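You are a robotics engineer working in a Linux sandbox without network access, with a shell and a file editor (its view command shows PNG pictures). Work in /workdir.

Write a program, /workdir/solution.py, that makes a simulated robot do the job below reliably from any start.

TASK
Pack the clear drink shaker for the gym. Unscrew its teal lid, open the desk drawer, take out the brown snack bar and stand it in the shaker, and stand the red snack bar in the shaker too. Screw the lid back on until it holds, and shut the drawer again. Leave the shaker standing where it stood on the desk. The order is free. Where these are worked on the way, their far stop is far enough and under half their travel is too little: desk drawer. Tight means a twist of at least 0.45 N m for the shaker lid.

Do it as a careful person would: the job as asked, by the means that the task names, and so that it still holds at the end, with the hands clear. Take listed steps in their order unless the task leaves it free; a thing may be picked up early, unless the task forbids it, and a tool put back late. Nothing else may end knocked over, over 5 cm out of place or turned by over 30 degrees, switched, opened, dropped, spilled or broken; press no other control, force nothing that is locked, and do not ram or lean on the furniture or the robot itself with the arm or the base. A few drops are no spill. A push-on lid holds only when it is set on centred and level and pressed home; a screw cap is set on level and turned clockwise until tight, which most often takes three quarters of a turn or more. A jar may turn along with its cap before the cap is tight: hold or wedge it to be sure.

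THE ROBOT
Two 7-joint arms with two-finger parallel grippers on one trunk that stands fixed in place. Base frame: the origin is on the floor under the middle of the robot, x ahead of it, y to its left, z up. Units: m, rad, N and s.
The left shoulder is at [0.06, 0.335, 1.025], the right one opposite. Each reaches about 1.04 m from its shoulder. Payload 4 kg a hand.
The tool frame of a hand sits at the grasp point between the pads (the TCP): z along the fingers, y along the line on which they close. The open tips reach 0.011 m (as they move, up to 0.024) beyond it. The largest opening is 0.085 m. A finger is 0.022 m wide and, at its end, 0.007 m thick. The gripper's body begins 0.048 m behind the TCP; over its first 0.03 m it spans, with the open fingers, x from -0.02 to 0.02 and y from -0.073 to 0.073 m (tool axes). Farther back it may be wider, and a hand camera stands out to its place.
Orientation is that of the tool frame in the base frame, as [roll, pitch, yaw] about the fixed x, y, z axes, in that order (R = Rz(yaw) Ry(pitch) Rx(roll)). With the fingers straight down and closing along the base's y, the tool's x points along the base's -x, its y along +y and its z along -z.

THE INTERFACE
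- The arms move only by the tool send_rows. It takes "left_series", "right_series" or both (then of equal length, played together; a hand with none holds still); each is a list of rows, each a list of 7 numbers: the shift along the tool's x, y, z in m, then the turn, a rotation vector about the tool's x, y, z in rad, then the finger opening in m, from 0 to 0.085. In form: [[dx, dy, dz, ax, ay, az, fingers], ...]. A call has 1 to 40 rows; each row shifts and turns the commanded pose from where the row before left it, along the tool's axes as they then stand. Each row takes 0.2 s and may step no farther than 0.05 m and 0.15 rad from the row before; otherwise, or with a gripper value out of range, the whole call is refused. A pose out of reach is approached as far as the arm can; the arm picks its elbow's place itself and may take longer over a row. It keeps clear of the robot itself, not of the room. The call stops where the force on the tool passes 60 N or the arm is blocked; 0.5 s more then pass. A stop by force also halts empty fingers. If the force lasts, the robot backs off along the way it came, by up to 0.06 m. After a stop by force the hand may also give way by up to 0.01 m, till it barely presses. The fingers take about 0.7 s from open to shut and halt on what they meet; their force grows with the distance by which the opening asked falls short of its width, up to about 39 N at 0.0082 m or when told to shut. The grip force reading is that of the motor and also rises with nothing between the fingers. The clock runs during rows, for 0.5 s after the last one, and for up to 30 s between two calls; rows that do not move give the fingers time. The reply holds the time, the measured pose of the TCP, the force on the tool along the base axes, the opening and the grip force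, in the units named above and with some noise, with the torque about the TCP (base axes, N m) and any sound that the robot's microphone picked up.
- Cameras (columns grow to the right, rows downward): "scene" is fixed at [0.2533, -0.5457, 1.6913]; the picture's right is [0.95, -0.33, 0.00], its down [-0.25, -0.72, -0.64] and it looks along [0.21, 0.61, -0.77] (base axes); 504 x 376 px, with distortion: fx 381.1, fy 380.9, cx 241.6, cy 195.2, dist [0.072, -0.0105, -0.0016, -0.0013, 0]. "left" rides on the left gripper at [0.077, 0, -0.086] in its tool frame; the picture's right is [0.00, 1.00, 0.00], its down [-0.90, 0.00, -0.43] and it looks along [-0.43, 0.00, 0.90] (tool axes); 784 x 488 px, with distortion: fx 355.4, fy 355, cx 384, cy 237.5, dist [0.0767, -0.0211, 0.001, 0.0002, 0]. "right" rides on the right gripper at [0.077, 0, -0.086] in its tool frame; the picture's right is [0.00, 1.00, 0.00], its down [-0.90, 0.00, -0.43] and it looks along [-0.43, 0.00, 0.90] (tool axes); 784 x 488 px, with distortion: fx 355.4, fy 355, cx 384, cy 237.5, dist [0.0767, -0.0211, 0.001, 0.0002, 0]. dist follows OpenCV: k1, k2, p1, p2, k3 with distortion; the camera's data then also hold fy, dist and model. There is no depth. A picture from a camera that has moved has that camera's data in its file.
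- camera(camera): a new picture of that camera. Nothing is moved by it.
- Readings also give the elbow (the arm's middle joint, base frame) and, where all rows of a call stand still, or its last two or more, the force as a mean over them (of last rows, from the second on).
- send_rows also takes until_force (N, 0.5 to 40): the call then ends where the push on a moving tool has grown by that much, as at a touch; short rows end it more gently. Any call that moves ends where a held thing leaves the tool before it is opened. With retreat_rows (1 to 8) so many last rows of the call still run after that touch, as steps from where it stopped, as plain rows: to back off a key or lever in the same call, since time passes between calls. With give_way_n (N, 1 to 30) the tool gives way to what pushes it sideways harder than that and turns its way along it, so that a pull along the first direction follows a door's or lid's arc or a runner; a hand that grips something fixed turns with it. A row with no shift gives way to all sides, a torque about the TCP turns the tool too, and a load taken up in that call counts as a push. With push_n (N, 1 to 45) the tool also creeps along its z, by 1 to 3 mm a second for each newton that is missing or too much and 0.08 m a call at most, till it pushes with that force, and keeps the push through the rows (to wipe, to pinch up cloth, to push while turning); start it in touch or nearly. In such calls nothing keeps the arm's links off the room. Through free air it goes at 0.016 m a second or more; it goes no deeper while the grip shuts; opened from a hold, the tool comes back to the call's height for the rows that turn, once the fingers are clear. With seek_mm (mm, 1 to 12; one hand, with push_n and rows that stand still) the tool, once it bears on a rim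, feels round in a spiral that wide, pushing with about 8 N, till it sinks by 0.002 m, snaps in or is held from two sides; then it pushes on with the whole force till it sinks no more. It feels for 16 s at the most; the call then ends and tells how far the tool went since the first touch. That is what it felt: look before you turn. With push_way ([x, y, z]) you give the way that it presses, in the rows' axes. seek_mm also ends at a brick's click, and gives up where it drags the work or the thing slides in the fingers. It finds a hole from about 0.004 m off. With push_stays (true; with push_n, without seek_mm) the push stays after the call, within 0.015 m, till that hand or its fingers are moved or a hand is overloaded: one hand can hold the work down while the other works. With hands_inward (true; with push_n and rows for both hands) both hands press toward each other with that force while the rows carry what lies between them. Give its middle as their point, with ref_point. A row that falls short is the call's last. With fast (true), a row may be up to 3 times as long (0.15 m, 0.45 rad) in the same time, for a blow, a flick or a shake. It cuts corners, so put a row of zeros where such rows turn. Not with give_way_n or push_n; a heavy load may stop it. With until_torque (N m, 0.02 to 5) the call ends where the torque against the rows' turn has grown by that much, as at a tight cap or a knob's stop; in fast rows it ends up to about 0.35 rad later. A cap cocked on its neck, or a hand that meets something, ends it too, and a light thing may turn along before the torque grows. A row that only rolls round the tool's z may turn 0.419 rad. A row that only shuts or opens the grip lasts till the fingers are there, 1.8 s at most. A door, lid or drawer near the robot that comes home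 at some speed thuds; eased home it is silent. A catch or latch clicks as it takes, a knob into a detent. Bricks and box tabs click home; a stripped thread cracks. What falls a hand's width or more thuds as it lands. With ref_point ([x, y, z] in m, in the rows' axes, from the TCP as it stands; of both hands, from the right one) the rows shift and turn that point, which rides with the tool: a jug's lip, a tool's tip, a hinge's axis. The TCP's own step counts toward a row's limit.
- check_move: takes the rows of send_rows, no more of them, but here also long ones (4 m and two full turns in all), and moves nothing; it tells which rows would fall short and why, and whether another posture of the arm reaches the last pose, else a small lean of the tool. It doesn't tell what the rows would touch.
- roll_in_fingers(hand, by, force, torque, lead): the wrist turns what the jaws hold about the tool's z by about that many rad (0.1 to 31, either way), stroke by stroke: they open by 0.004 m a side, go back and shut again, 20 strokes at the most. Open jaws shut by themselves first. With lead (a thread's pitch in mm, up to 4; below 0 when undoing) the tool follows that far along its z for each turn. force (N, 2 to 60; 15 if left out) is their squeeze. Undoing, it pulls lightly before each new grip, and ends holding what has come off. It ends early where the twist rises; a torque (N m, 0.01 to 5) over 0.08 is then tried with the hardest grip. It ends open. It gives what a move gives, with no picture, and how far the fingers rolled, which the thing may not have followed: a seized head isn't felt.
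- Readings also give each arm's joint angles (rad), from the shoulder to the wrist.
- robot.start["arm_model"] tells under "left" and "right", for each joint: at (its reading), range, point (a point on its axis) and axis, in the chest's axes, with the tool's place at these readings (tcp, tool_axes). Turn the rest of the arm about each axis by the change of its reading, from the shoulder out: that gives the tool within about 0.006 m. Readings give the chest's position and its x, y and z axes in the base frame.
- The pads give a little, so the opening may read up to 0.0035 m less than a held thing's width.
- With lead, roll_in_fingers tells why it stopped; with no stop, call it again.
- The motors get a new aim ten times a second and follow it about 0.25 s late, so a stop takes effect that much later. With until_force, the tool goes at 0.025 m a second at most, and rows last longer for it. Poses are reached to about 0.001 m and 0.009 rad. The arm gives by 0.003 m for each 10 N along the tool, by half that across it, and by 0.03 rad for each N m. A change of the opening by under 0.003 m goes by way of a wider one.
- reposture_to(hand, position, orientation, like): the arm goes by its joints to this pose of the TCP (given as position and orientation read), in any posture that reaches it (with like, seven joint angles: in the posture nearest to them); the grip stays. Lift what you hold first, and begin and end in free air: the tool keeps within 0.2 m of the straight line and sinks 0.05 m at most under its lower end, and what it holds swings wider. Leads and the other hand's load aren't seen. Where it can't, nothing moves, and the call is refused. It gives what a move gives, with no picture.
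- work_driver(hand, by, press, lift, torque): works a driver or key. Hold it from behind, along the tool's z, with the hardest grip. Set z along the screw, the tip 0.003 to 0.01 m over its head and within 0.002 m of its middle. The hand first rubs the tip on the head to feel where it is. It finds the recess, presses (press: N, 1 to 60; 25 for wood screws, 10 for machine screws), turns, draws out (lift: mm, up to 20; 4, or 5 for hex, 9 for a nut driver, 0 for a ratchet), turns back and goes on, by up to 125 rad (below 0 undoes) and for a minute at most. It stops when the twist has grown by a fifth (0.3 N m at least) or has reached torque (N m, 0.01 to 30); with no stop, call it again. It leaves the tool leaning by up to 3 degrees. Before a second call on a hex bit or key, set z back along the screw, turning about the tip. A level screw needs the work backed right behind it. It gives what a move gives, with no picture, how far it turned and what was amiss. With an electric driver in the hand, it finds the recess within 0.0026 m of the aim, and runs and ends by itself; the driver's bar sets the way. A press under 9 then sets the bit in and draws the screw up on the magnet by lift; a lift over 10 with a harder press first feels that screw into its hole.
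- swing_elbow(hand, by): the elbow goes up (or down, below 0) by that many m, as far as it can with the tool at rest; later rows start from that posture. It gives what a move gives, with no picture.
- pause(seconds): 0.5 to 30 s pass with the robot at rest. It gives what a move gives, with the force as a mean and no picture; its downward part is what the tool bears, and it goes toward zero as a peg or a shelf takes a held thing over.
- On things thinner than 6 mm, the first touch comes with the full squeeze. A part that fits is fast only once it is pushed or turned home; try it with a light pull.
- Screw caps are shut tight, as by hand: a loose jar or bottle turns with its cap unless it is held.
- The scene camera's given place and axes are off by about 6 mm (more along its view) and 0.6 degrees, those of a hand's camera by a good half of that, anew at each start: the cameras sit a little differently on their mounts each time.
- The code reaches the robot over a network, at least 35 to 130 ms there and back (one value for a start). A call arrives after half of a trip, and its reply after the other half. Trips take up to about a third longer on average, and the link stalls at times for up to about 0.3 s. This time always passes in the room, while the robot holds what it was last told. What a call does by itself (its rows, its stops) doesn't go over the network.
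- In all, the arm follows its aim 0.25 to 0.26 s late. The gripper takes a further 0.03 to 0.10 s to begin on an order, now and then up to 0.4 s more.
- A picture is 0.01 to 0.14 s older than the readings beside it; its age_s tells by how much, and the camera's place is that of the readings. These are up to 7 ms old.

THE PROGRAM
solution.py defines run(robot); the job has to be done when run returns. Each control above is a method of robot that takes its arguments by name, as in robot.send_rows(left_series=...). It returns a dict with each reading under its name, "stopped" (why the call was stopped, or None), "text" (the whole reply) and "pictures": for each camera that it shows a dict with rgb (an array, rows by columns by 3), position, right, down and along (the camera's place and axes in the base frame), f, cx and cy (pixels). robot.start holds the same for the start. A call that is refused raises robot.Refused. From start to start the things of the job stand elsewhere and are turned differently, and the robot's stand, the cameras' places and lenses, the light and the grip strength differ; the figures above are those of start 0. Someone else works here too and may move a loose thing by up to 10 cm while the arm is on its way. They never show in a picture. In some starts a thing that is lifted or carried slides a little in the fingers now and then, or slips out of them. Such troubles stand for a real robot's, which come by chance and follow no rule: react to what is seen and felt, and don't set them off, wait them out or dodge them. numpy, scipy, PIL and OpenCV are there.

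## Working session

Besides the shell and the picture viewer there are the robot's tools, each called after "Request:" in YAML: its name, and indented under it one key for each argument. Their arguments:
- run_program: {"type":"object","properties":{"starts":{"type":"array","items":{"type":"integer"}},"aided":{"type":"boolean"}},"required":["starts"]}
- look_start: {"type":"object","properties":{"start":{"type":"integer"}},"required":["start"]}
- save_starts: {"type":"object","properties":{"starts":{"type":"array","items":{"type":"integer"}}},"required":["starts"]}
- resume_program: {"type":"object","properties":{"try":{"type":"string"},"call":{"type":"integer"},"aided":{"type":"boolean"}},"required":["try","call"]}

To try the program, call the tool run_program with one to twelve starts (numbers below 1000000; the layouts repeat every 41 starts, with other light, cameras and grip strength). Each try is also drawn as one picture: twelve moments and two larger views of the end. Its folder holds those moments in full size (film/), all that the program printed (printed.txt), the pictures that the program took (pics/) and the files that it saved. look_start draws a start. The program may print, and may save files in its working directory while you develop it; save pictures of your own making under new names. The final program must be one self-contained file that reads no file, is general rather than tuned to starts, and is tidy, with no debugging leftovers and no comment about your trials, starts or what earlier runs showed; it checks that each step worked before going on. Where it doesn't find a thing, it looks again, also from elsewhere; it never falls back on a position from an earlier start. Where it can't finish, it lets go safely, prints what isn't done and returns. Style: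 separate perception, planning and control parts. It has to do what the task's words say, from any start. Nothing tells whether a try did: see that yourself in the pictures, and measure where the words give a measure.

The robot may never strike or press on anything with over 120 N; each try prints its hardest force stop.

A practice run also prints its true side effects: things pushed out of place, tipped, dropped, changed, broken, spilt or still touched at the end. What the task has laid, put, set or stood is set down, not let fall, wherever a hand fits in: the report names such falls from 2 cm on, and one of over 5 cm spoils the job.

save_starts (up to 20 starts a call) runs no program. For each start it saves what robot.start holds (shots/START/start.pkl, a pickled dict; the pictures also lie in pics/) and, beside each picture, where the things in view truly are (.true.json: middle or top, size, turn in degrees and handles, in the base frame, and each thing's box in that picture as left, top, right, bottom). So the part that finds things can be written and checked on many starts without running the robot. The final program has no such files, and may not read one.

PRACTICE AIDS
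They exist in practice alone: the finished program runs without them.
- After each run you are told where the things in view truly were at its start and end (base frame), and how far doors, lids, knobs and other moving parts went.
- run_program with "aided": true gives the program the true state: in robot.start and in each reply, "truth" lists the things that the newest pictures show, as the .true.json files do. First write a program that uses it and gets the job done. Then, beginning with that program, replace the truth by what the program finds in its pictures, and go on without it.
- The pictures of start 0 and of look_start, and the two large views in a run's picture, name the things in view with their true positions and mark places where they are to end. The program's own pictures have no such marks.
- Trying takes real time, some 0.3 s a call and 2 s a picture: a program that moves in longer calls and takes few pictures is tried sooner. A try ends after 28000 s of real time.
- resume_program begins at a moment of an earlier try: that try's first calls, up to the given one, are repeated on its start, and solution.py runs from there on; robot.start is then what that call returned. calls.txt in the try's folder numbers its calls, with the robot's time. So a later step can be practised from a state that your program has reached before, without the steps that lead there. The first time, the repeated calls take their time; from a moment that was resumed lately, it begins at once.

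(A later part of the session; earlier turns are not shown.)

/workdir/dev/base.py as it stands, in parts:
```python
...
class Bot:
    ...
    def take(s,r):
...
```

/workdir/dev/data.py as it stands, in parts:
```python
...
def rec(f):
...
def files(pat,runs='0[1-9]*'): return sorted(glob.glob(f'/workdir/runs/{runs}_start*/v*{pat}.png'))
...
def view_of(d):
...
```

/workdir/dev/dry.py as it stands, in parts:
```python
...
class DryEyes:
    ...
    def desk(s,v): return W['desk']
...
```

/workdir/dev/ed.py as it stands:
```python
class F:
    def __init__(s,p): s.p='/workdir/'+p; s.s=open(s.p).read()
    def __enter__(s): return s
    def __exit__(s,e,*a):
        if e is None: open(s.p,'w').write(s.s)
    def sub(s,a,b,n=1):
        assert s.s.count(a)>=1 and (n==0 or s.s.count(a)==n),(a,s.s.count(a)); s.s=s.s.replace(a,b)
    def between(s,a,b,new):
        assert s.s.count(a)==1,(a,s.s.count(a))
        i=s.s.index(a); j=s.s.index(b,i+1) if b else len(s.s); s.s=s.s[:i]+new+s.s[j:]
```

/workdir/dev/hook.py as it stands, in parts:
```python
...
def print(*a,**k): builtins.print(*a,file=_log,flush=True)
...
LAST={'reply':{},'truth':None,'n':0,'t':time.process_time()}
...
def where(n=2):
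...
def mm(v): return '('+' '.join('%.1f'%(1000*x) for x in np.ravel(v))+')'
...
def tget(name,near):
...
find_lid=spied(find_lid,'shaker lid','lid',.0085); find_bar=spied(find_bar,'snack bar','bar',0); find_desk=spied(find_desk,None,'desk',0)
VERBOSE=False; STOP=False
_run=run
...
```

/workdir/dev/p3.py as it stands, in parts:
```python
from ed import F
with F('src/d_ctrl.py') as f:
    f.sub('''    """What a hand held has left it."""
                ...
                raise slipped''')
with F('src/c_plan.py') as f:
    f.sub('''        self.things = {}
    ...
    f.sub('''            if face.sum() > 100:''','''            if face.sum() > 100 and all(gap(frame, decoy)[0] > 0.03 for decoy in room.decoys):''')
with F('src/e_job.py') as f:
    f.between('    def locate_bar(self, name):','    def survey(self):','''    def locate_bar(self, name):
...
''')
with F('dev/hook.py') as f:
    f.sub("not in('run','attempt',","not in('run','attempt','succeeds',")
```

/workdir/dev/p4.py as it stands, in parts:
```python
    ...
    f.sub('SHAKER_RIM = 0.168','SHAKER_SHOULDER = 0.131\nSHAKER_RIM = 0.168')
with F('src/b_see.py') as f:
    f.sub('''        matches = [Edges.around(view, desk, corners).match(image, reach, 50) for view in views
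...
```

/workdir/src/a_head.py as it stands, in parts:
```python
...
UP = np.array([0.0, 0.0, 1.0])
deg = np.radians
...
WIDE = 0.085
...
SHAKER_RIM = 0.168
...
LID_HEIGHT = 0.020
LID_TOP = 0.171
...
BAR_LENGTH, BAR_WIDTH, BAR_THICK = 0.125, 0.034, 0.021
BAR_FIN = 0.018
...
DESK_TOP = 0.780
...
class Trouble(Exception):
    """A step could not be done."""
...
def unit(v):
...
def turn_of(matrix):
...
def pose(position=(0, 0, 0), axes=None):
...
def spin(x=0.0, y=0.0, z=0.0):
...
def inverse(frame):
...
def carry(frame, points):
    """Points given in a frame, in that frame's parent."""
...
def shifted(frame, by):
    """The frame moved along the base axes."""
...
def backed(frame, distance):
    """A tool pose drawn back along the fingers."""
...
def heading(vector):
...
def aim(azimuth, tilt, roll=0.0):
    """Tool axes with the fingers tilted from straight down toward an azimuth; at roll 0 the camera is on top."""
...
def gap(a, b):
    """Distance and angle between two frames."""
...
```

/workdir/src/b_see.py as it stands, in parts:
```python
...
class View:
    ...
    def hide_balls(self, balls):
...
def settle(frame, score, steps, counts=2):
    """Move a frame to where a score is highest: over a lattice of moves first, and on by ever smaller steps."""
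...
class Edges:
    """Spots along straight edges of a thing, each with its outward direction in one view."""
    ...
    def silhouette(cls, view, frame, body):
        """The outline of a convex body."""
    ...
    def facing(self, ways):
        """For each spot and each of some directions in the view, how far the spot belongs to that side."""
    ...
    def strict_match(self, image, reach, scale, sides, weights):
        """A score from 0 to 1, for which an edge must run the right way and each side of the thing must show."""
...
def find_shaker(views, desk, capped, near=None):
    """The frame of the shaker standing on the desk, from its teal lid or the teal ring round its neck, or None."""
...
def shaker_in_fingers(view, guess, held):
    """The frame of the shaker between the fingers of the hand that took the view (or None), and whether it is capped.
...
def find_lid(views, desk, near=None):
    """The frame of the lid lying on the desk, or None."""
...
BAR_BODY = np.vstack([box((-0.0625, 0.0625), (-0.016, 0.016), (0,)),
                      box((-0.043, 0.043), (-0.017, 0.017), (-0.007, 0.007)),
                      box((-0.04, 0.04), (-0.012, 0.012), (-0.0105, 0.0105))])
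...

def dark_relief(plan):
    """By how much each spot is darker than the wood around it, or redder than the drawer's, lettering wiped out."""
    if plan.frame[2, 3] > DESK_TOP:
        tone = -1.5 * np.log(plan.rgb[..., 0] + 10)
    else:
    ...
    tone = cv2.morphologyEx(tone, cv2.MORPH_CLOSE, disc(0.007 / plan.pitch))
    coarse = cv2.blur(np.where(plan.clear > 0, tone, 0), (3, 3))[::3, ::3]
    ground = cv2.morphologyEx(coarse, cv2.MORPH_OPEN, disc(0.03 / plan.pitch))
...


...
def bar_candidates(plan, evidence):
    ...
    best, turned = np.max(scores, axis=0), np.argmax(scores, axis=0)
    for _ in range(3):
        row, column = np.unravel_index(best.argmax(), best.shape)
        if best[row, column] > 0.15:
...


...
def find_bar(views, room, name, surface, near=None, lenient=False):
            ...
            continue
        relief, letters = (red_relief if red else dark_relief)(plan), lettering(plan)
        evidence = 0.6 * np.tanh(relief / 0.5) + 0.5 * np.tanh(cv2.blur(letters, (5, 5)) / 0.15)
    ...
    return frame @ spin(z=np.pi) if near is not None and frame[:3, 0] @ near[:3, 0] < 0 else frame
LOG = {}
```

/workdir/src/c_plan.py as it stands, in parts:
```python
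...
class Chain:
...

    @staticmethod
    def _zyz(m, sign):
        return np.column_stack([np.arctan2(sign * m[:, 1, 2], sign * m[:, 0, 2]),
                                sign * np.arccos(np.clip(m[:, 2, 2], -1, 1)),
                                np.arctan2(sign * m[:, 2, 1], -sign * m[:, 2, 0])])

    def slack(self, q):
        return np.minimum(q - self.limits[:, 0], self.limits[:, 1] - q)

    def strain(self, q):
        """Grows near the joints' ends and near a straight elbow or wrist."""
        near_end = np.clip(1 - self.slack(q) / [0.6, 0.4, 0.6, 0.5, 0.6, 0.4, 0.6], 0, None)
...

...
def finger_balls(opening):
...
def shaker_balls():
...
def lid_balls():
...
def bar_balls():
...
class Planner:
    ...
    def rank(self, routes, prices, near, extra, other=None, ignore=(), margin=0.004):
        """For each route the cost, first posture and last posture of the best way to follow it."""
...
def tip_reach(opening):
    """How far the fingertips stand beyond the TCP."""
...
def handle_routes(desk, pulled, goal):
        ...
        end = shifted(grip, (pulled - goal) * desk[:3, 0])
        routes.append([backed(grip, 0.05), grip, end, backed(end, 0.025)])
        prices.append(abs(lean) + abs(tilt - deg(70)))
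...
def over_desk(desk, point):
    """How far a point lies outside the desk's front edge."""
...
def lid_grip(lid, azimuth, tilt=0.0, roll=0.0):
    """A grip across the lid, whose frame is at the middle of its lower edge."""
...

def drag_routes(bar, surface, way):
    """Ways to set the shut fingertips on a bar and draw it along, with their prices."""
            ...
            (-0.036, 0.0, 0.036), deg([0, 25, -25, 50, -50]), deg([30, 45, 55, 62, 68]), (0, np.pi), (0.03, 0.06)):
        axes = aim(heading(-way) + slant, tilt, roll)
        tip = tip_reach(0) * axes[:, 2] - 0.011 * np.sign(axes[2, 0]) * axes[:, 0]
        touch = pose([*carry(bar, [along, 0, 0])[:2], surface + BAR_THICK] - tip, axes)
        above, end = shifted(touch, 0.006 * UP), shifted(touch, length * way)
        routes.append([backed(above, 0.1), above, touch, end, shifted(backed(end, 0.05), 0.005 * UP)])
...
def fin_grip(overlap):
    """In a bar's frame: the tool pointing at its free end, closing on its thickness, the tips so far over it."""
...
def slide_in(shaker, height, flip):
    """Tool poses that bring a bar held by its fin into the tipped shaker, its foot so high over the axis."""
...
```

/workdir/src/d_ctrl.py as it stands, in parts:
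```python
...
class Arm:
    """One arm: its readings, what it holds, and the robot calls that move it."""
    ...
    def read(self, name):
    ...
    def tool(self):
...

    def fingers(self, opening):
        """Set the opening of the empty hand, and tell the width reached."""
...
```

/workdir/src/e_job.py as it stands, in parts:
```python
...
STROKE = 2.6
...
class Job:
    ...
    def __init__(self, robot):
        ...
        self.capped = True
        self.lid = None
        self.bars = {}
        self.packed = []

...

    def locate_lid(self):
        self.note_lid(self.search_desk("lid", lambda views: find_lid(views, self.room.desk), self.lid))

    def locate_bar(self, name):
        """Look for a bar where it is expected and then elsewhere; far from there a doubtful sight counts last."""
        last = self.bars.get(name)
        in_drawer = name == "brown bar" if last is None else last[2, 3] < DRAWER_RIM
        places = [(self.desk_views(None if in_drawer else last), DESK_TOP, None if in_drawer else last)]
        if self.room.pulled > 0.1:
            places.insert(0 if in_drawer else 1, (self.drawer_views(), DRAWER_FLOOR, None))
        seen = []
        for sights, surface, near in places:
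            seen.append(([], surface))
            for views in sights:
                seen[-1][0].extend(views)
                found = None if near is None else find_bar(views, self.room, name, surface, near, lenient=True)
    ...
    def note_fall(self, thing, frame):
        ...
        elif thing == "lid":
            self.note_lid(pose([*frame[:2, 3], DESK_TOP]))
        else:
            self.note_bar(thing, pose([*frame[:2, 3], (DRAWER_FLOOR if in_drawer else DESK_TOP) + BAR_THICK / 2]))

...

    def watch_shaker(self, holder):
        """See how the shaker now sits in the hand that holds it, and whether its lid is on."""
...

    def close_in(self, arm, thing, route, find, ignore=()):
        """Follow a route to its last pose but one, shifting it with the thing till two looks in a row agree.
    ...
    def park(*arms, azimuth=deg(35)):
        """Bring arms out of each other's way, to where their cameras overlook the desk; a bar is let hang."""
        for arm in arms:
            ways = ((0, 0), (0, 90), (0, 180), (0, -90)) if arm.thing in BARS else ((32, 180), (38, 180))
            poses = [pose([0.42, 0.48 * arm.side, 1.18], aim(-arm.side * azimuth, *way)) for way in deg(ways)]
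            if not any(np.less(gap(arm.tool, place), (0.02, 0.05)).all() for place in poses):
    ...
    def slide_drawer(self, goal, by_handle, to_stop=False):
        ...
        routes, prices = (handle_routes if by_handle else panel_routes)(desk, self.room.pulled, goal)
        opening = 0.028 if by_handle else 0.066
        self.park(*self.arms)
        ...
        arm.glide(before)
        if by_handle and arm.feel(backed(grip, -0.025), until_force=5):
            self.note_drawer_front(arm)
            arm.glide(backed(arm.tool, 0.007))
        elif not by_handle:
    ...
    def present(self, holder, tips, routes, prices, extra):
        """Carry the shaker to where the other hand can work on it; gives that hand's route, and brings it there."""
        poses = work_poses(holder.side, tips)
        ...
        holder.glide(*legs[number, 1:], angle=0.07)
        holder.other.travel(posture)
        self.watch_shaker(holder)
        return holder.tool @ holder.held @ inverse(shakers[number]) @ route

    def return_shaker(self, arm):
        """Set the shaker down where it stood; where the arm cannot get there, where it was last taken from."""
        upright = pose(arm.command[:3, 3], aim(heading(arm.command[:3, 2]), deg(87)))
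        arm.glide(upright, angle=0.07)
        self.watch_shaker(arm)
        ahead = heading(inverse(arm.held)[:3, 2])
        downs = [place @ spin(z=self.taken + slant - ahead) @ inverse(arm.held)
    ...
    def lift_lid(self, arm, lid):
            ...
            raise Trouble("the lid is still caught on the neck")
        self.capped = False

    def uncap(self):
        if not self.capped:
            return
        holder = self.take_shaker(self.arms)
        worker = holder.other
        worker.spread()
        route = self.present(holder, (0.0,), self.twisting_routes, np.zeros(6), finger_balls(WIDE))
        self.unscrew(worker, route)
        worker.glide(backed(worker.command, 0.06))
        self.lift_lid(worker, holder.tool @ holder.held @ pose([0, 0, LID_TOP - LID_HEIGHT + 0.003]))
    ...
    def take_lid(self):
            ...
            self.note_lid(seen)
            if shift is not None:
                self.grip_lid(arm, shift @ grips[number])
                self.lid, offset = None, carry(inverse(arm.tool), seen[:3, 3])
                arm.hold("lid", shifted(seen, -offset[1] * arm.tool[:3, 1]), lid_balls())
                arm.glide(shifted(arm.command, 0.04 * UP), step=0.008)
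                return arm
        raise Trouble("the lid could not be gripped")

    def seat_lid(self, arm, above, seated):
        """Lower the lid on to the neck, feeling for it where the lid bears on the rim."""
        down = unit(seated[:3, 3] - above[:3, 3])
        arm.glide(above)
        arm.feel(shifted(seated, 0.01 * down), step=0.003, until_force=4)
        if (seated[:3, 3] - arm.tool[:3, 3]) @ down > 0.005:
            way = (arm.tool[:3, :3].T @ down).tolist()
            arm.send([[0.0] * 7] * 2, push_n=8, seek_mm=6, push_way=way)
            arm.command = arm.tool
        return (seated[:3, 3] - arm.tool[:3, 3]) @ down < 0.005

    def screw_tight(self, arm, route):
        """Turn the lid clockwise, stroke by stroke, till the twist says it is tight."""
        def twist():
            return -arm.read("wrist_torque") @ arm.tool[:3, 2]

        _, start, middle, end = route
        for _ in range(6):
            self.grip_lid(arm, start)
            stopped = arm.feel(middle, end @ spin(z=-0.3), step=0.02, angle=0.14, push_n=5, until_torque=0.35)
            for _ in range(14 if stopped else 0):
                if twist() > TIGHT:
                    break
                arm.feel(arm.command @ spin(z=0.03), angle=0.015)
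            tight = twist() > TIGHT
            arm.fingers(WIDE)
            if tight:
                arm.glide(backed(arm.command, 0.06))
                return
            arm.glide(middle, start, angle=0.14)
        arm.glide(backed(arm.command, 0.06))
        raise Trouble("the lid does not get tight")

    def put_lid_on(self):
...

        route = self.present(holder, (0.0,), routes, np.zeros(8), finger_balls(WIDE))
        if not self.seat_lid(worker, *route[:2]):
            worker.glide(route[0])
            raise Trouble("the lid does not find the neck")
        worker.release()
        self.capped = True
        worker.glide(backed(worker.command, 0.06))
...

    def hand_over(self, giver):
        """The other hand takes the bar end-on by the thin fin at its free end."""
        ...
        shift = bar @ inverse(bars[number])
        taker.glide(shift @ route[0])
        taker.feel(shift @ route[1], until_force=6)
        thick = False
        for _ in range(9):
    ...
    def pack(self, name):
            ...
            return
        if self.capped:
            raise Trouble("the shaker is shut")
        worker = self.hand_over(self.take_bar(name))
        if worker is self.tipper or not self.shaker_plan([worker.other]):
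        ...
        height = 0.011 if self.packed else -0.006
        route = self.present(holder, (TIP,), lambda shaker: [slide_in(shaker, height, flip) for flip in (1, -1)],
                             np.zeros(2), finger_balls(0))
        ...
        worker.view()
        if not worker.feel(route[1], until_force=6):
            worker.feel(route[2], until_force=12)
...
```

```bash
cd /workdir/dev && cp -r ../src ../src_bak2 && cat > p5.py <<'EOF'
from ed import F
with F('src/b_see.py') as f:
    f.sub('''def dark_relief(plan):
    """By how much each spot is darker than the wood around it, or redder than the drawer's, lettering wiped out."""
    if plan.frame[2, 3] > DESK_TOP:
        tone = -1.5 * np.log(plan.rgb[..., 0] + 10)''','''def brown_relief(plan):
    """By how much each spot is duller than the desk's wood around it, or darker and redder than the drawer's."""
    if plan.frame[2, 3] > DESK_TOP:
        tone = 4 * (plan.rgb[..., 1] + 5) / (plan.rgb[..., 0] + 10)''')
    f.sub('''    coarse = cv2.blur(np.where(plan.clear > 0, tone, 0), (3, 3))[::3, ::3]''',
          '''    coarse = cv2.blur(np.where(plan.clear > 0, tone, tone.max()), (3, 3))[::3, ::3]''')
    f.sub('else dark_relief)','else brown_relief)')
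    f.sub('''LOG = {}''','''

def bar_in_fingers(view, tool, bar):
    """The frame of a bar that is held by its fin and may have swung between the pads, or None."""
    pads = tool @ pose([0, 0, tip_reach(0) - BAR_FIN / 2])
    edges = Edges.silhouette(view, pads, carry(inverse(pads) @ bar, BAR_BODY))
    match = edges.strict_match(view.rgb, 2.5, 40, edges.facing([(1, 0), (-1, 0), (0, -1)]), (1, 1, 2))
    swung = settle(pads, match, (0, 0, 0, 0.008, 0.012, 0), (0, 0, 0, 4, 28, 0))
    LOG["fin"] = match(swung[None])[0], *turn_of(pads[:3, :3].T @ swung[:3, :3])[:2]
    return swung @ inverse(pads) @ bar if match(swung[None])[0] > 0.35 else None
LOG = {}''')
with F('src/c_plan.py') as f:
    f.sub('''        routes.append([backed(grip, 0.05), grip, end, backed(end, 0.025)])''',
          '''        routes.append([shifted(grip, -0.05 * desk[:3, 0]), grip, end, backed(end, 0.025)])''')
    f.sub('''def drag_routes(bar''','''def fingertip_at(point, axes):
    """The tool pose at which the lowest edge of the shut fingertips is at a point."""
    return pose(point - tip_reach(0) * axes[:, 2] + 0.011 * np.sign(axes[2, 0].round(3)) * axes[:, 0], axes)


def drag_routes(bar''')
    f.sub('''        axes = aim(heading(-way) + slant, tilt, roll)
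        tip = tip_reach(0) * axes[:, 2] - 0.011 * np.sign(axes[2, 0]) * axes[:, 0]
        touch = pose([*carry(bar, [along, 0, 0])[:2], surface + BAR_THICK] - tip, axes)
''','''        touch = fingertip_at([*carry(bar, [along, 0, 0])[:2], surface + BAR_THICK], aim(heading(-way) + slant, tilt, roll))
''')
with F('src/e_job.py') as f:
    f.sub('''        self.lid = None
        self.bars''','''        self.lid = None
        self.lid_fell = False
        self.bars''')
    f.between('    def locate_lid(self):','    def locate_bar(self','''    def locate_lid(self):
        """Look for the lid on the desk; where it is not there, see whether it sits on the shaker."""
        def find(views):
            for view in views:
                view.hide_balls(self.room.things["shaker"] * [1, 1, 1, 1.3])
            return find_lid(views, self.room.desk)

        try:
            self.note_lid(self.search_desk("lid", find, self.lid))
        except Trouble:
            self.lid = self.room.things.pop("lid", None) is None and None
            self.capped = find_shaker(self.overview(), self.room.desk, True, self.shaker) is not None
            raise

''')
    f.sub('''            self.lid = self.room.things.pop("lid", None) is None and None
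''','''            self.lid = None
            self.room.things.pop("lid", None)
''')
    f.sub('''            self.note_lid(pose([*frame[:2, 3], DESK_TOP]))
        else:''','''            self.note_lid(pose([*frame[:2, 3], DESK_TOP]))
            self.capped, self.lid_fell = False, True
        else:''')
    f.between('    def watch_shaker(self','    def close_in(','''    @staticmethod
    def watch_shaker(holder):
        """See how the shaker now sits in the hand that holds it; tells whether it was seen, and whether capped."""
        seen, capped = shaker_in_fingers(holder.view(), holder.tool @ holder.held, held=True)
        if seen is not None:
            pads = carry(inverse(seen), holder.tool[:3, 3])[2] * UP
            offset = carry(inverse(holder.tool), carry(seen, pads))
            holder.hold("shaker", shifted(seen, -offset[1] * holder.tool[:3, 1]), shaker_balls())
        return seen is not None, capped

''')
    f.sub('''            ways = ((0, 0), (0, 90), (0, 180), (0, -90)) if arm.thing in BARS else ((32, 180), (38, 180))
            poses = [pose([0.42, 0.48 * arm.side, 1.18], aim(-arm.side * azimuth, *way)) for way in deg(ways)]''',
'''            if arm.thing in BARS:
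                poses = [pose([0.55, 0.48 * arm.side, 1.15], aim(-arm.side * deg(15), tilt, roll))
                         for tilt, roll in itertools.product(deg([80, 55, 20]), deg([90, -90]))]
            else:
                poses = [pose([0.42, 0.48 * arm.side, 1.18], aim(-arm.side * azimuth, tilt, np.pi))
                         for tilt in deg([32, 38])]''')
    f.sub('''to where their cameras overlook the desk; a bar is let hang."""''','''to where their cameras overlook the desk; a bar is held flat."""''')
    f.sub('opening = 0.028 if by_handle else 0.066','opening = 0.034 if by_handle else 0.066')
    f.sub('arm.feel(backed(grip, -0.025), until_force=5)','arm.feel(shifted(grip, 0.035 * inward), until_force=5)')
    f.sub('arm.glide(backed(arm.tool, 0.007))','arm.glide(shifted(arm.tool, -0.006 * inward))')
    f.sub('''        holder.other.travel(posture)
        self.watch_shaker(holder)
        return holder.tool @ holder.held @ inverse(shakers[number]) @ route
''','''        holder.other.travel(posture)
        seen, capped = self.watch_shaker(holder)
        shaker = holder.tool @ holder.held
        if not seen or not np.less(gap(shaker, shakers[number]), (0.045, 0.15)).all():
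            raise Trouble("the shaker has shifted in the fingers")
        return shaker @ inverse(shakers[number]) @ route, capped
''')
    f.sub('''can work on it; gives that hand's route, and brings it there."""''','''can work on it, and bring that hand there.

        Gives that hand's route, and whether the lid is seen on the neck.
        """''')
    f.between('''        self.watch_shaker(arm)
        ahead =''','''        for _ in range(3):
            touched''','''        spare = 0.0 if self.watch_shaker(arm)[0] else 0.05
        ahead = heading(inverse(arm.held)[:3, 2])
        downs = [place @ spin(z=self.taken + slant - ahead) @ inverse(arm.held)
                 for place in (self.home, self.shaker) for slant in deg([0, 12, -12, 24, -24])]
        down = next((down for down in downs if arm.can_follow(*lifted(down)[::-1], margin=0.0)), downs[5])
        low, high = (shifted(place, spare * UP) for place in lifted(down))
        arm.glide(high, angle=0.07)
        arm.feel(low, until_force=5)
''')
    f.sub('''    def uncap(self):
        if not self.capped:''','''    def uncap(self):
        if self.lid_fell and not self.capped:
            self.locate_lid()
        if not self.capped:''')
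    f.sub('''        route = self.present(holder, (0.0,), self.twisting_routes, np.zeros(6), finger_balls(WIDE))
        self.unscrew''','''        route, _ = self.present(holder, (0.0,), self.twisting_routes, np.zeros(6), finger_balls(WIDE))
        self.unscrew''')
    f.sub('''        self.capped = False

    def uncap''','''        self.capped = self.lid_fell = False

    def uncap''')
    f.between('''            if shift is not None:
                self.grip_lid(arm, shift @ grips''','    def screw_tight(','''            if shift is not None:
                upturned = self.lid_fell and self.lid_is_hollow(arm)
                self.grip_lid(arm, shift @ grips[number])
                seen = shifted(seen, -carry(inverse(arm.tool), seen[:3, 3])[1] * arm.tool[:3, 1])
                arm.hold("lid", seen @ pose(LID_HEIGHT * UP) @ spin(x=np.pi) if upturned else seen, lid_balls())
                arm.glide(shifted(arm.command, 0.04 * UP), step=0.008)
                self.lid, self.lid_fell = None, False
                if not upturned:
                    return arm
                self.turn_over(arm, max(deg(30), ways[number][1]))
        raise Trouble("the lid could not be gripped")

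    def lid_is_hollow(self, arm):
        """Feel with the shut fingertips whether the lid lies with its open side up."""
        start, over = arm.command, fingertip_at(self.lid[:3, 3] + 0.035 * UP, arm.command[:3, :3])
        arm.fingers(0)
        arm.glide(over)
        touched = arm.feel(shifted(over, -0.025 * UP), step=0.003, until_force=3)
        arm.glide(over, start)
        arm.spread()
        return not touched

    def turn_over(self, giver, tilt):
        """The other hand takes the upturned lid from its closed side, and lays it down the right way up."""
        taker, across = giver.other, heading(inverse(giver.held)[:3, 1])
        self.meet(giver, giver.held, [lid_grip(pose(), across + half, tilt) for half in (0, np.pi)], WIDE)
        self.grip_lid(taker, taker.command)
        taker.hold("lid", giver.tool @ giver.held, lid_balls())
        giver.release()
        giver.glide(backed(giver.command, 0.06), step=0.01)
        self.let_go()

    def seat_lid(self, arm):
        """Lower the lid on to the neck; where it bears on the rim, feel for the neck, and then look whether it sits."""
        holder, miss = arm.other, np.zeros(3)

        def height():
            return (inverse(holder.tool @ holder.held) @ arm.tool @ arm.held)[2, 3] - (LID_TOP - LID_HEIGHT)

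        for _ in range(4):
            shaker = holder.tool @ holder.held
            lid, axis = inverse(shaker) @ arm.command @ arm.held, shaker[:3, 2]
            seated = shifted(shaker, miss + (LID_TOP - LID_HEIGHT) * axis) @ spin(z=heading(lid[:3, 0])) @ inverse(arm.held)
            arm.glide(shifted(seated, 0.028 * axis))
            free = arm.wrench()
            arm.feel(shifted(seated, -0.008 * axis), step=0.002, until_force=3)
            if height() > 0.009:
                way = (arm.tool[:3, :3].T @ -axis).tolist()
                force, torque = arm.wrench(push_n=3, push_way=way) - free
                contact = np.cross(axis, torque + np.cross(arm.tool[:3, 3] - carry(shaker, SHAKER_RIM * UP), force))
                arm.wrench(push_n=5, seek_mm=5, push_way=way)
                miss = 0.5 * miss + 0.003 * unit(contact + 1e-9)
            if all(self.watch_shaker(holder)) and height() < 0.009:
                return
            arm.glide(shifted(arm.command, 0.02 * axis), step=0.008)
        raise Trouble("the lid does not find the neck")

''')
    f.between('''        route = self.present(holder, (0.0,), routes, np.zeros(8)''','''        worker.release()
        self.capped = True''','''        self.present(holder, (0.0,), routes, np.zeros(8), finger_balls(WIDE))
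        self.seat_lid(worker)
''')
    f.sub('''        route = self.present(holder, (0.0,), self.twisting_routes, np.zeros(6), finger_balls(WIDE))
        worker.glide(route[0])
''','''        route, sits = self.present(holder, (0.0,), self.twisting_routes, np.zeros(6), finger_balls(WIDE))
        if not sits:
            self.capped, self.lid_fell = False, True
            self.lift_lid(worker, holder.tool @ holder.held @ pose([0, 0, LID_TOP - LID_HEIGHT + 0.007]))
            raise Trouble("the lid sat askew on the neck")
        worker.glide(route[0])
''')
    f.between('    def hand_over(self, giver):','        thick = False','''    def meet(self, giver, held, grips, opening):
        """Bring the other hand's open fingers round what a hand holds, to one of some grips in that thing's frame."""
        taker = giver.other
        takes = [pose([x, 0, 0.95], aim(-taker.side * azimuth, tilt, roll)) for x, azimuth, tilt, roll in itertools.product(
            (0.6, 0.76), deg([20, 45, 70, 95]), deg([45, 70, 90]), deg(np.arange(0, 360, 45)))]
        things = [pose(take[:3, 3], take[:3, :3] @ grips[0][:3, :3].T) for take in takes]
        prices = [3 * over_desk(self.room.desk, take[:3, 3]) + abs(take[2, 0]) for take in takes]
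        costs, postures, _ = giver.planner.rank([[give, backed(give, 0.06)] for give in things @ inverse(held)],
                                                prices, giver.joints, giver.extra(), taker.balls())
        number, route, posture = best_meeting(
            giver, costs, postures, lambda k: [[backed(grip, 0.075), grip] for grip in things[k] @ grips],
            np.zeros(len(grips)), finger_balls(opening))
        giver.travel(postures[number])
        taker.spread(opening)
        taker.travel(posture)
        before, grip = giver.tool @ held @ inverse(things[number]) @ route
        taker.glide(before)
        taker.feel(grip, until_force=6)

    def hand_over(self, giver):
        """The other hand takes the bar end-on by the thin fin at its free end."""
        taker, name = giver.other, giver.thing
        held = giver.held if giver.width > 0.012 else giver.held @ spin(z=np.pi)
        self.meet(giver, held, [fin_grip(0.032) @ spin(z=flip) for flip in (0, np.pi)], 0.06)
''')
    f.sub('''            taker.glide(shift @ route[0])
            raise Trouble(f"the {taker.hand} hand did not''','''            taker.glide(backed(taker.command, 0.075))
            raise Trouble(f"the {taker.hand} hand did not''')
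    f.sub('''        if self.capped:
            raise Trouble("the shaker is shut")
''','''        self.uncap()
''')
    f.between('''        route = self.present(holder, (TIP,)''','''        if not worker.feel(route[1]''','''        route, _ = self.present(holder, (TIP,), lambda shaker: [slide_in(shaker, height, flip) for flip in (1, -1)],
                                np.zeros(2), finger_balls(0))
        worker.glide(route[0])
        seen = bar_in_fingers(worker.view(), worker.tool, worker.tool @ worker.held)
        if seen is not None:
            route = route @ worker.held @ inverse(seen) @ worker.tool
            worker.hold(name, seen, bar_balls())
            worker.glide(route[0])
''')
with F('src/d_ctrl.py') as f:
    f.sub('''    def fingers(self, opening):''','''    def wrench(self, **options):
        """Stand still, or press as the options say, and tell the force and the torque on the tool."""
        self.send([[0.0] * 6 + [self.opening]] * 4, **options)
        if options:
            self.command = self.tool
        return np.array([self.read("force"), self.read("wrist_torque")])

    def fingers(self, opening):''')
with F('dev/hook.py') as f:
    f.sub('VERBOSE=False','''_bif=bar_in_fingers
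def bar_in_fingers(*a):
    F=_bif(*a); t=F is not None and tget('snack bar',F[:3,3])
    print(LAST['n'],'  see fin',np.round(LOG['fin'],2),mm((F[:3,3]-t['centre'])@a[1][:3,:3]) if t else 'ERR'); return F
_feel=Arm.feel
def feel(self,*r,**k):
    a=self.tool
    if k.get('step')==0.002:
        s,l=tget('drink shaker',a[:3,3]),tget('shaker lid',a[:3,3])
        if s and l: print('   HOVER lid-shaker',mm(np.subtract(l['centre'],s['centre'])),'tilt',s['tilt'],l['tilt'],'lid err',mm((a@self.held)[:2,3]-l['centre'][:2]))
    out=_feel(self,*r,**k)
    if 'until_torque' in k: print('   STROKE %.2f'%gap(a,self.tool)[1],out)
    return out
Arm.feel=feel
VERBOSE=False''')
EOF
python p5.py && cd .. && ./build && cd dev && python - <<'EOF'
from data import *
rng=np.random.default_rng(0)
for f in files('_pack','024'):
    d=rec(f); v=view_of(d); T=d['tool']; B=T@d['held']; P=T@pose([0,0,.015]); o=[]
    for a in (0,.2,-.2):
        F=bar_in_fingers(v,T,P@spin(y=a)@inverse(P)@B); o.append('%.2f %+.2f'%(LOG['fin'][0],LOG['fin'][2]+a))
    t=min([t for t in d['truth'] if t['name']=='snack bar'],key=lambda t:np.linalg.norm(t['centre']-B[:3,3]))
    print(d['tag'],o,'true %.2f'%((t['centre']-B[:3,3])@T[:3,0]/.053))
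EOF
python tbar.py brown 'take_bar*' '02[04]' | tail -5 | cut -c1-200
```

```text
024_21_161_r ['0.68 -0.02', '0.65 -0.02', '0.66 -0.02'] true 0.01
024_21_264_r ['0.58 -0.02', '0.50 -0.02', '0.57 -0.02'] true -0.00
024_22_220_r ['0.72 -0.01', '0.70 -0.00', '0.67 -0.00'] true 0.03
024_22_490_r ['0.72 -0.01', '0.69 -0.01', '0.68 -0.01'] true 0.04
024_23_212_l ['0.68 -0.03', '0.65 -0.03', '0.63 -0.02'] true -0.03
024_23_312_l ['0.69 -0.03', '0.69 -0.02', '0.64 -0.02'] true 0.00
024_24_165_r ['0.66 -0.03', '0.62 -0.03', '0.65 -0.03'] true -0.00
024_24_243_r ['0.68 -0.04', '0.62 -0.04', '0.65 -0.04'] true -0.02
024_25_152_l ['0.71 -0.01', '0.70 -0.02', '0.67 -0.00'] true 0.02
024_25_250_l ['0.65 -0.03', '0.61 -0.02', '0.62 -0.03'] true -0.00
024_26_165_l ['0.64 -0.07', '0.61 -0.07', '0.58 -0.06'] true -0.02
024_26_244_l ['0.66 -0.02', '0.63 -0.03', '0.66 -0.02'] true 0.02
024_21_193_r [ 1.    2.52  0.75  0.22  4.41 10.63 -9.52  0.    0.    0.  ]Traceback (most recent call last):
  File "/workdir/dev/tbar.py", line 27, in <module>
    rel=(red_relief if name=='red' else dark_relief)(p); ims.append(np.hstack([im,np.dstack([rel*220]*3)]))
                                        ^^^^^^^^^^^
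NameError: name 'dark_relief' is not defined. Did you mean: 'red_relief'?
```

```bash
cd /workdir/dev && sed -i 's/dark_relief/brown_relief/' tbar.py e13.py && python - <<'EOF'
from ed import F
with F('src/b_see.py') as f:
    f.sub('carry(inverse(pads) @ bar, BAR_BODY))','carry(inverse(pads) @ bar, BAR_BODY * [0.87, 0.97, 1]))')
EOF
cd .. && ./build && cd dev && python - <<'EOF'
from data import *
o=[]
for f in files('_pack','024'):
    d=rec(f); v=view_of(d); T=d['tool']; B=T@d['held']; F=bar_in_fingers(v,T,B)
    t=min([t for t in d['truth'] if t['name']=='snack bar'],key=lambda t:np.linalg.norm(t['centre']-B[:3,3]))
    o.append('%.2f %+.3f'%(LOG['fin'][0],LOG['fin'][2]-(t['centre']-B[:3,3])@T[:3,0]/.053))
print(o)
EOF
python tbar.py brown 'take_bar*' '02[04]' | tail -8 | cut -c1-200;  python tbar.py brown 'drawer_views*' '02[34]' | tail -8 | cut -c1-200
```

```text
['0.71 +0.004', '0.61 +0.007', '0.73 -0.007', '0.74 -0.021', '0.68 +0.018', '0.69 -0.003', '0.67 +0.002', '0.69 +0.006', '0.73 -0.011', '0.65 -0.002', '0.63 -0.021', '0.69 -0.027']
024_21_193_r [ 1.    2.52  0.75  0.22  4.41 10.63 -9.52  0.    0.    0.  ]
024_22_255_r [ 0.9   2.68  0.75  0.29  0.21 -4.44  4.44  1.26  0.37  0.34]
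024_22_257_r [ 0.88  2.71  0.74  0.29  0.23 -4.42  2.72  0.    0.    0.  ]
024_23_239_l [ 1.    2.86  0.82  0.31  0.43 -0.9   1.57  1.7   0.42  0.27]
024_26_191_r [ 1.    2.5   0.67  0.32 -4.11 -2.93 -4.52  1.82  0.66  0.4 ]
024_26_193_r [ 1.    2.55  0.69  0.31 -4.48 -4.22 -4.42  1.57  0.55  0.41]
024_26_195_r [ 1.    2.6   0.69  0.32 -3.82 -3.67 -3.88  1.91  0.74  0.39]
14 14 score [2.5  2.53 2.69] hue [0.22 0.31 0.34] err sd [2.3 4.  3.4] false [0.   1.79 1.91]
023_45_198_r [  1.     2.69   0.67   0.32 -12.08  -2.49   0.59   1.54   0.44   0.34]
024_23_231_r [ 1.    2.84  0.73  0.3   3.94  1.72 -3.16  1.71  0.42  0.31]
024_26_183_r [ 1.    2.96  0.71  0.33 -1.36  3.55 -0.44  1.71  0.49  0.35]
137 9 score [2.44 2.45 2.69] hue [0.3  0.32 0.34] err sd [5.6 2.1 1.3] false [1.28 1.39 1.71]
```

Request:
run_program:
  starts: [26,27,28,29,30,31,32,33]
  aided: true

```text
start 26: the program ran to its end; ended at 1514 s after 652 calls; force stops 0; side effects: none; picture: runs/026_start26/film.png
truly, at the start (base frame, m): drink shaker middle [0.888, 0.156, 0.864], turned -7.0 degrees; desk drawer middle [0.945, 0.059, 0.661], slid to 0.0 (shut 0.0, open 0.3); snack bar middle [0.854, 0.013, 0.79], turned -155.0 degrees
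truly, at the end (base frame, m): drink shaker middle [0.892, 0.152, 0.864], turned 4.0 degrees; desk drawer middle [0.945, 0.059, 0.661], slid to 0.0 (shut 0.0, open 0.3); snack bar middle [0.89, 0.162, 0.844], turned -84.0 degrees; snack bar middle [0.891, 0.14, 0.844], turned 90.0 degrees
truly, parts that move: desk drawer slides from 0 (shut) to 300 (open) mm: 0 at the start, 0 to 300 on the way, 0 at the end; laptop lid turns from 0 (shut) to 125 (open) degrees: -0 at the start, -0 to -0 on the way, -0 at the end; desk lamp switch slides from 0 (shut) to 4 (open) mm: -0 at the start, -0 to -0 on the way, -0 at the end

start 27: the program ran to its end; ended at 937 s after 415 calls; force stops 0; side effects: none; picture: runs/026_start27/film.png
truly, at the start (base frame, m): drink shaker middle [0.911, 0.006, 0.864], turned 122.0 degrees; desk drawer middle [0.895, 0.009, 0.661], slid to 0.0 (shut 0.0, open 0.3); snack bar middle [0.813, -0.145, 0.79], turned -82.0 degrees
truly, at the end (base frame, m): drink shaker middle [0.905, 0.0, 0.864], turned 120.0 degrees; desk drawer middle [0.895, 0.009, 0.661], slid to 0.0 (shut 0.0, open 0.3); snack bar middle [0.914, 0.009, 0.843], turned 58.0 degrees; snack bar middle [0.901, -0.009, 0.844], turned 64.0 degrees
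truly, parts that move: desk drawer slides from 0 (shut) to 300 (open) mm: 0 at the start, 0 to 300 on the way, 0 at the end; laptop lid turns from 0 (shut) to 125 (open) degrees: -0 at the start, -0 to -0 on the way, -0 at the end

start 28: the program ran to its end; ended at 1031 s after 464 calls; force stops 0; side effects: none; picture: runs/026_start28/film.png
truly, at the start (base frame, m): drink shaker middle [0.838, 0.215, 0.864], turned -51.0 degrees; desk drawer middle [0.845, 0.009, 0.661], slid to 0.0 (shut 0.0, open 0.3); snack bar middle [0.758, 0.082, 0.79], turned 131.0 degrees
truly, at the end (base frame, m): drink shaker middle [0.845, 0.214, 0.864], turned -54.0 degrees; desk drawer middle [0.845, 0.009, 0.661], slid to 0.0 (shut 0.0, open 0.3); snack bar middle [0.833, 0.223, 0.846], turned -92.0 degrees; snack bar middle [0.847, 0.203, 0.844], turned -95.0 degrees
truly, parts that move: desk drawer slides from 0 (shut) to 300 (open) mm: 0 at the start, 0 to 300 on the way, 0 at the end; desk lamp switch slides from 0 (shut) to 4 (open) mm: -0 at the start, -0 to -0 on the way, -0 at the end; laptop lid turns from 0 (shut) to 125 (open) degrees: -0 at the start, -0 to -0 on the way, -0 at the end

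start 29: the program ran to its end; ended at 867 s after 389 calls; force stops 0; side effects: none; picture: runs/026_start29/film.png
truly, at the start (base frame, m): drink shaker middle [0.87, 0.133, 0.864], turned -12.0 degrees; desk drawer middle [0.845, 0.009, 0.661], slid to 0.0 (shut 0.0, open 0.3); snack bar middle [0.907, -0.17, 0.79], turned -23.0 degrees
truly, at the end (base frame, m): drink shaker middle [0.873, 0.13, 0.864], turned -9.0 degrees; desk drawer middle [0.845, 0.009, 0.661], slid to 0.0 (shut 0.0, open 0.3); snack bar middle [0.88, 0.12, 0.843], turned 115.0 degrees; snack bar middle [0.867, 0.139, 0.843], turned -62.0 degrees
truly, parts that move: desk drawer slides from 0 (shut) to 300 (open) mm: 0 at the start, 0 to 300 on the way, 0 at the end; laptop lid turns from 0 (shut) to 125 (open) degrees: -0 at the start, -0 to -0 on the way, -0 at the end; desk lamp switch slides from 0 (shut) to 4 (open) mm: -0 at the start, -0 to -0 on the way, -0 at the end

start 30: the program ran to its end; ended at 1101 s after 463 calls; force stops 0; side effects: none; picture: runs/026_start30/film.png
truly, at the start (base frame, m): drink shaker middle [0.86, 0.235, 0.864], turned -152.0 degrees; desk drawer middle [0.803, 0.25, 0.661], slid to 0.0 (shut 0.0, open 0.3); snack bar middle [0.856, 0.414, 0.79], turned 144.0 degrees
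truly, at the end (base frame, m): drink shaker middle [0.86, 0.228, 0.864], turned -163.0 degrees; desk drawer middle [0.803, 0.25, 0.661], slid to -0.0 (shut 0.0, open 0.3); snack bar middle [0.86, 0.227, 0.839], turned -131.0 degrees
truly, parts that move: desk drawer slides from 0 (shut) to 300 (open) mm: 0 at the start, 0 to 300 on the way, -0 at the end; laptop lid turns from 0 (shut) to 125 (open) degrees: -0 at the start, -0 to -0 on the way, -0 at the end

start 31: the program ran to its end; ended at 768 s after 354 calls; force stops 0; side effects: none; picture: runs/026_start31/film.png
truly, at the start (base frame, m): drink shaker middle [0.838, 0.104, 0.864], turned -26.0 degrees; desk drawer middle [0.845, 0.109, 0.661], slid to 0.0 (shut 0.0, open 0.3); snack bar middle [0.726, -0.122, 0.79], turned 103.0 degrees
truly, at the end (base frame, m): drink shaker middle [0.836, 0.104, 0.864], turned -23.0 degrees; desk drawer middle [0.845, 0.109, 0.661], slid to 0.0 (shut 0.0, open 0.3); snack bar middle [0.85, 0.098, 0.845], turned 120.0 degrees; snack bar middle [0.833, 0.113, 0.844], turned 128.0 degrees
truly, parts that move: desk drawer slides from 0 (shut) to 300 (open) mm: 0 at the start, 0 to 300 on the way, 0 at the end; laptop lid turns from 0 (shut) to 125 (open) degrees: -0 at the start, -0 to -0 on the way, -0 at the end

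start 32: the program ran to its end; ended at 842 s after 391 calls; force stops 0; side effects: none; picture: runs/026_start32/film.png
truly, at the start (base frame, m): drink shaker middle [0.79, 0.154, 0.864], turned 84.0 degrees; desk drawer middle [0.895, 0.059, 0.661], slid to 0.0 (shut 0.0, open 0.3); snack bar middle [0.913, -0.126, 0.79], turned 30.0 degrees; shaker lid middle [0.79, 0.154, 0.941], turned 84.0 degrees
truly, at the end (base frame, m): drink shaker middle [0.787, 0.151, 0.864], turned 81.0 degrees; desk drawer middle [0.895, 0.059, 0.661], slid to 0.0 (shut 0.0, open 0.3); snack bar middle [0.793, 0.141, 0.842], turned -65.0 degrees; snack bar middle [0.783, 0.16, 0.843], turned -68.0 degrees
truly, parts that move: desk drawer slides from 0 (shut) to 300 (open) mm: 0 at the start, 0 to 300 on the way, 0 at the end; desk lamp switch slides from 0 (shut) to 4 (open) mm: -0 at the start, -0 to -0 on the way, -0 at the end; laptop lid turns from 0 (shut) to 125 (open) degrees: -0 at the start, -0 to -0 on the way, -0 at the end

start 33: the program ran to its end; ended at 1198 s after 532 calls; force stops 0; side effects: shaker/cap is still touched; picture: runs/026_start33/film.png
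truly, at the start (base frame, m): drink shaker middle [0.986, 0.243, 0.864], turned -141.0 degrees; desk drawer middle [0.895, 0.059, 0.661], slid to 0.0 (shut 0.0, open 0.3); snack bar middle [0.922, -0.11, 0.79], turned 158.0 degrees
truly, at the end (base frame, m): drink shaker middle [0.987, 0.242, 0.864], turned -140.0 degrees; desk drawer middle [0.895, 0.059, 0.661], slid to 0.0 (shut 0.0, open 0.3); snack bar middle [0.986, 0.242, 0.839], turned 77.0 degrees; shaker lid middle [0.633, -0.263, 1.296], turned -30.0 degrees
truly, parts that move: desk drawer slides from 0 (shut) to 300 (open) mm: 0 at the start, 0 to 300 on the way, 0 at the end; laptop lid turns from 0 (shut) to 125 (open) degrees: -0 at the start, -0 to -0 on the way, -0 at the end; desk lamp switch slides from 0 (shut) to 4 (open) mm: -0 at the start, -0 to -0 on the way, -0 at the end
```

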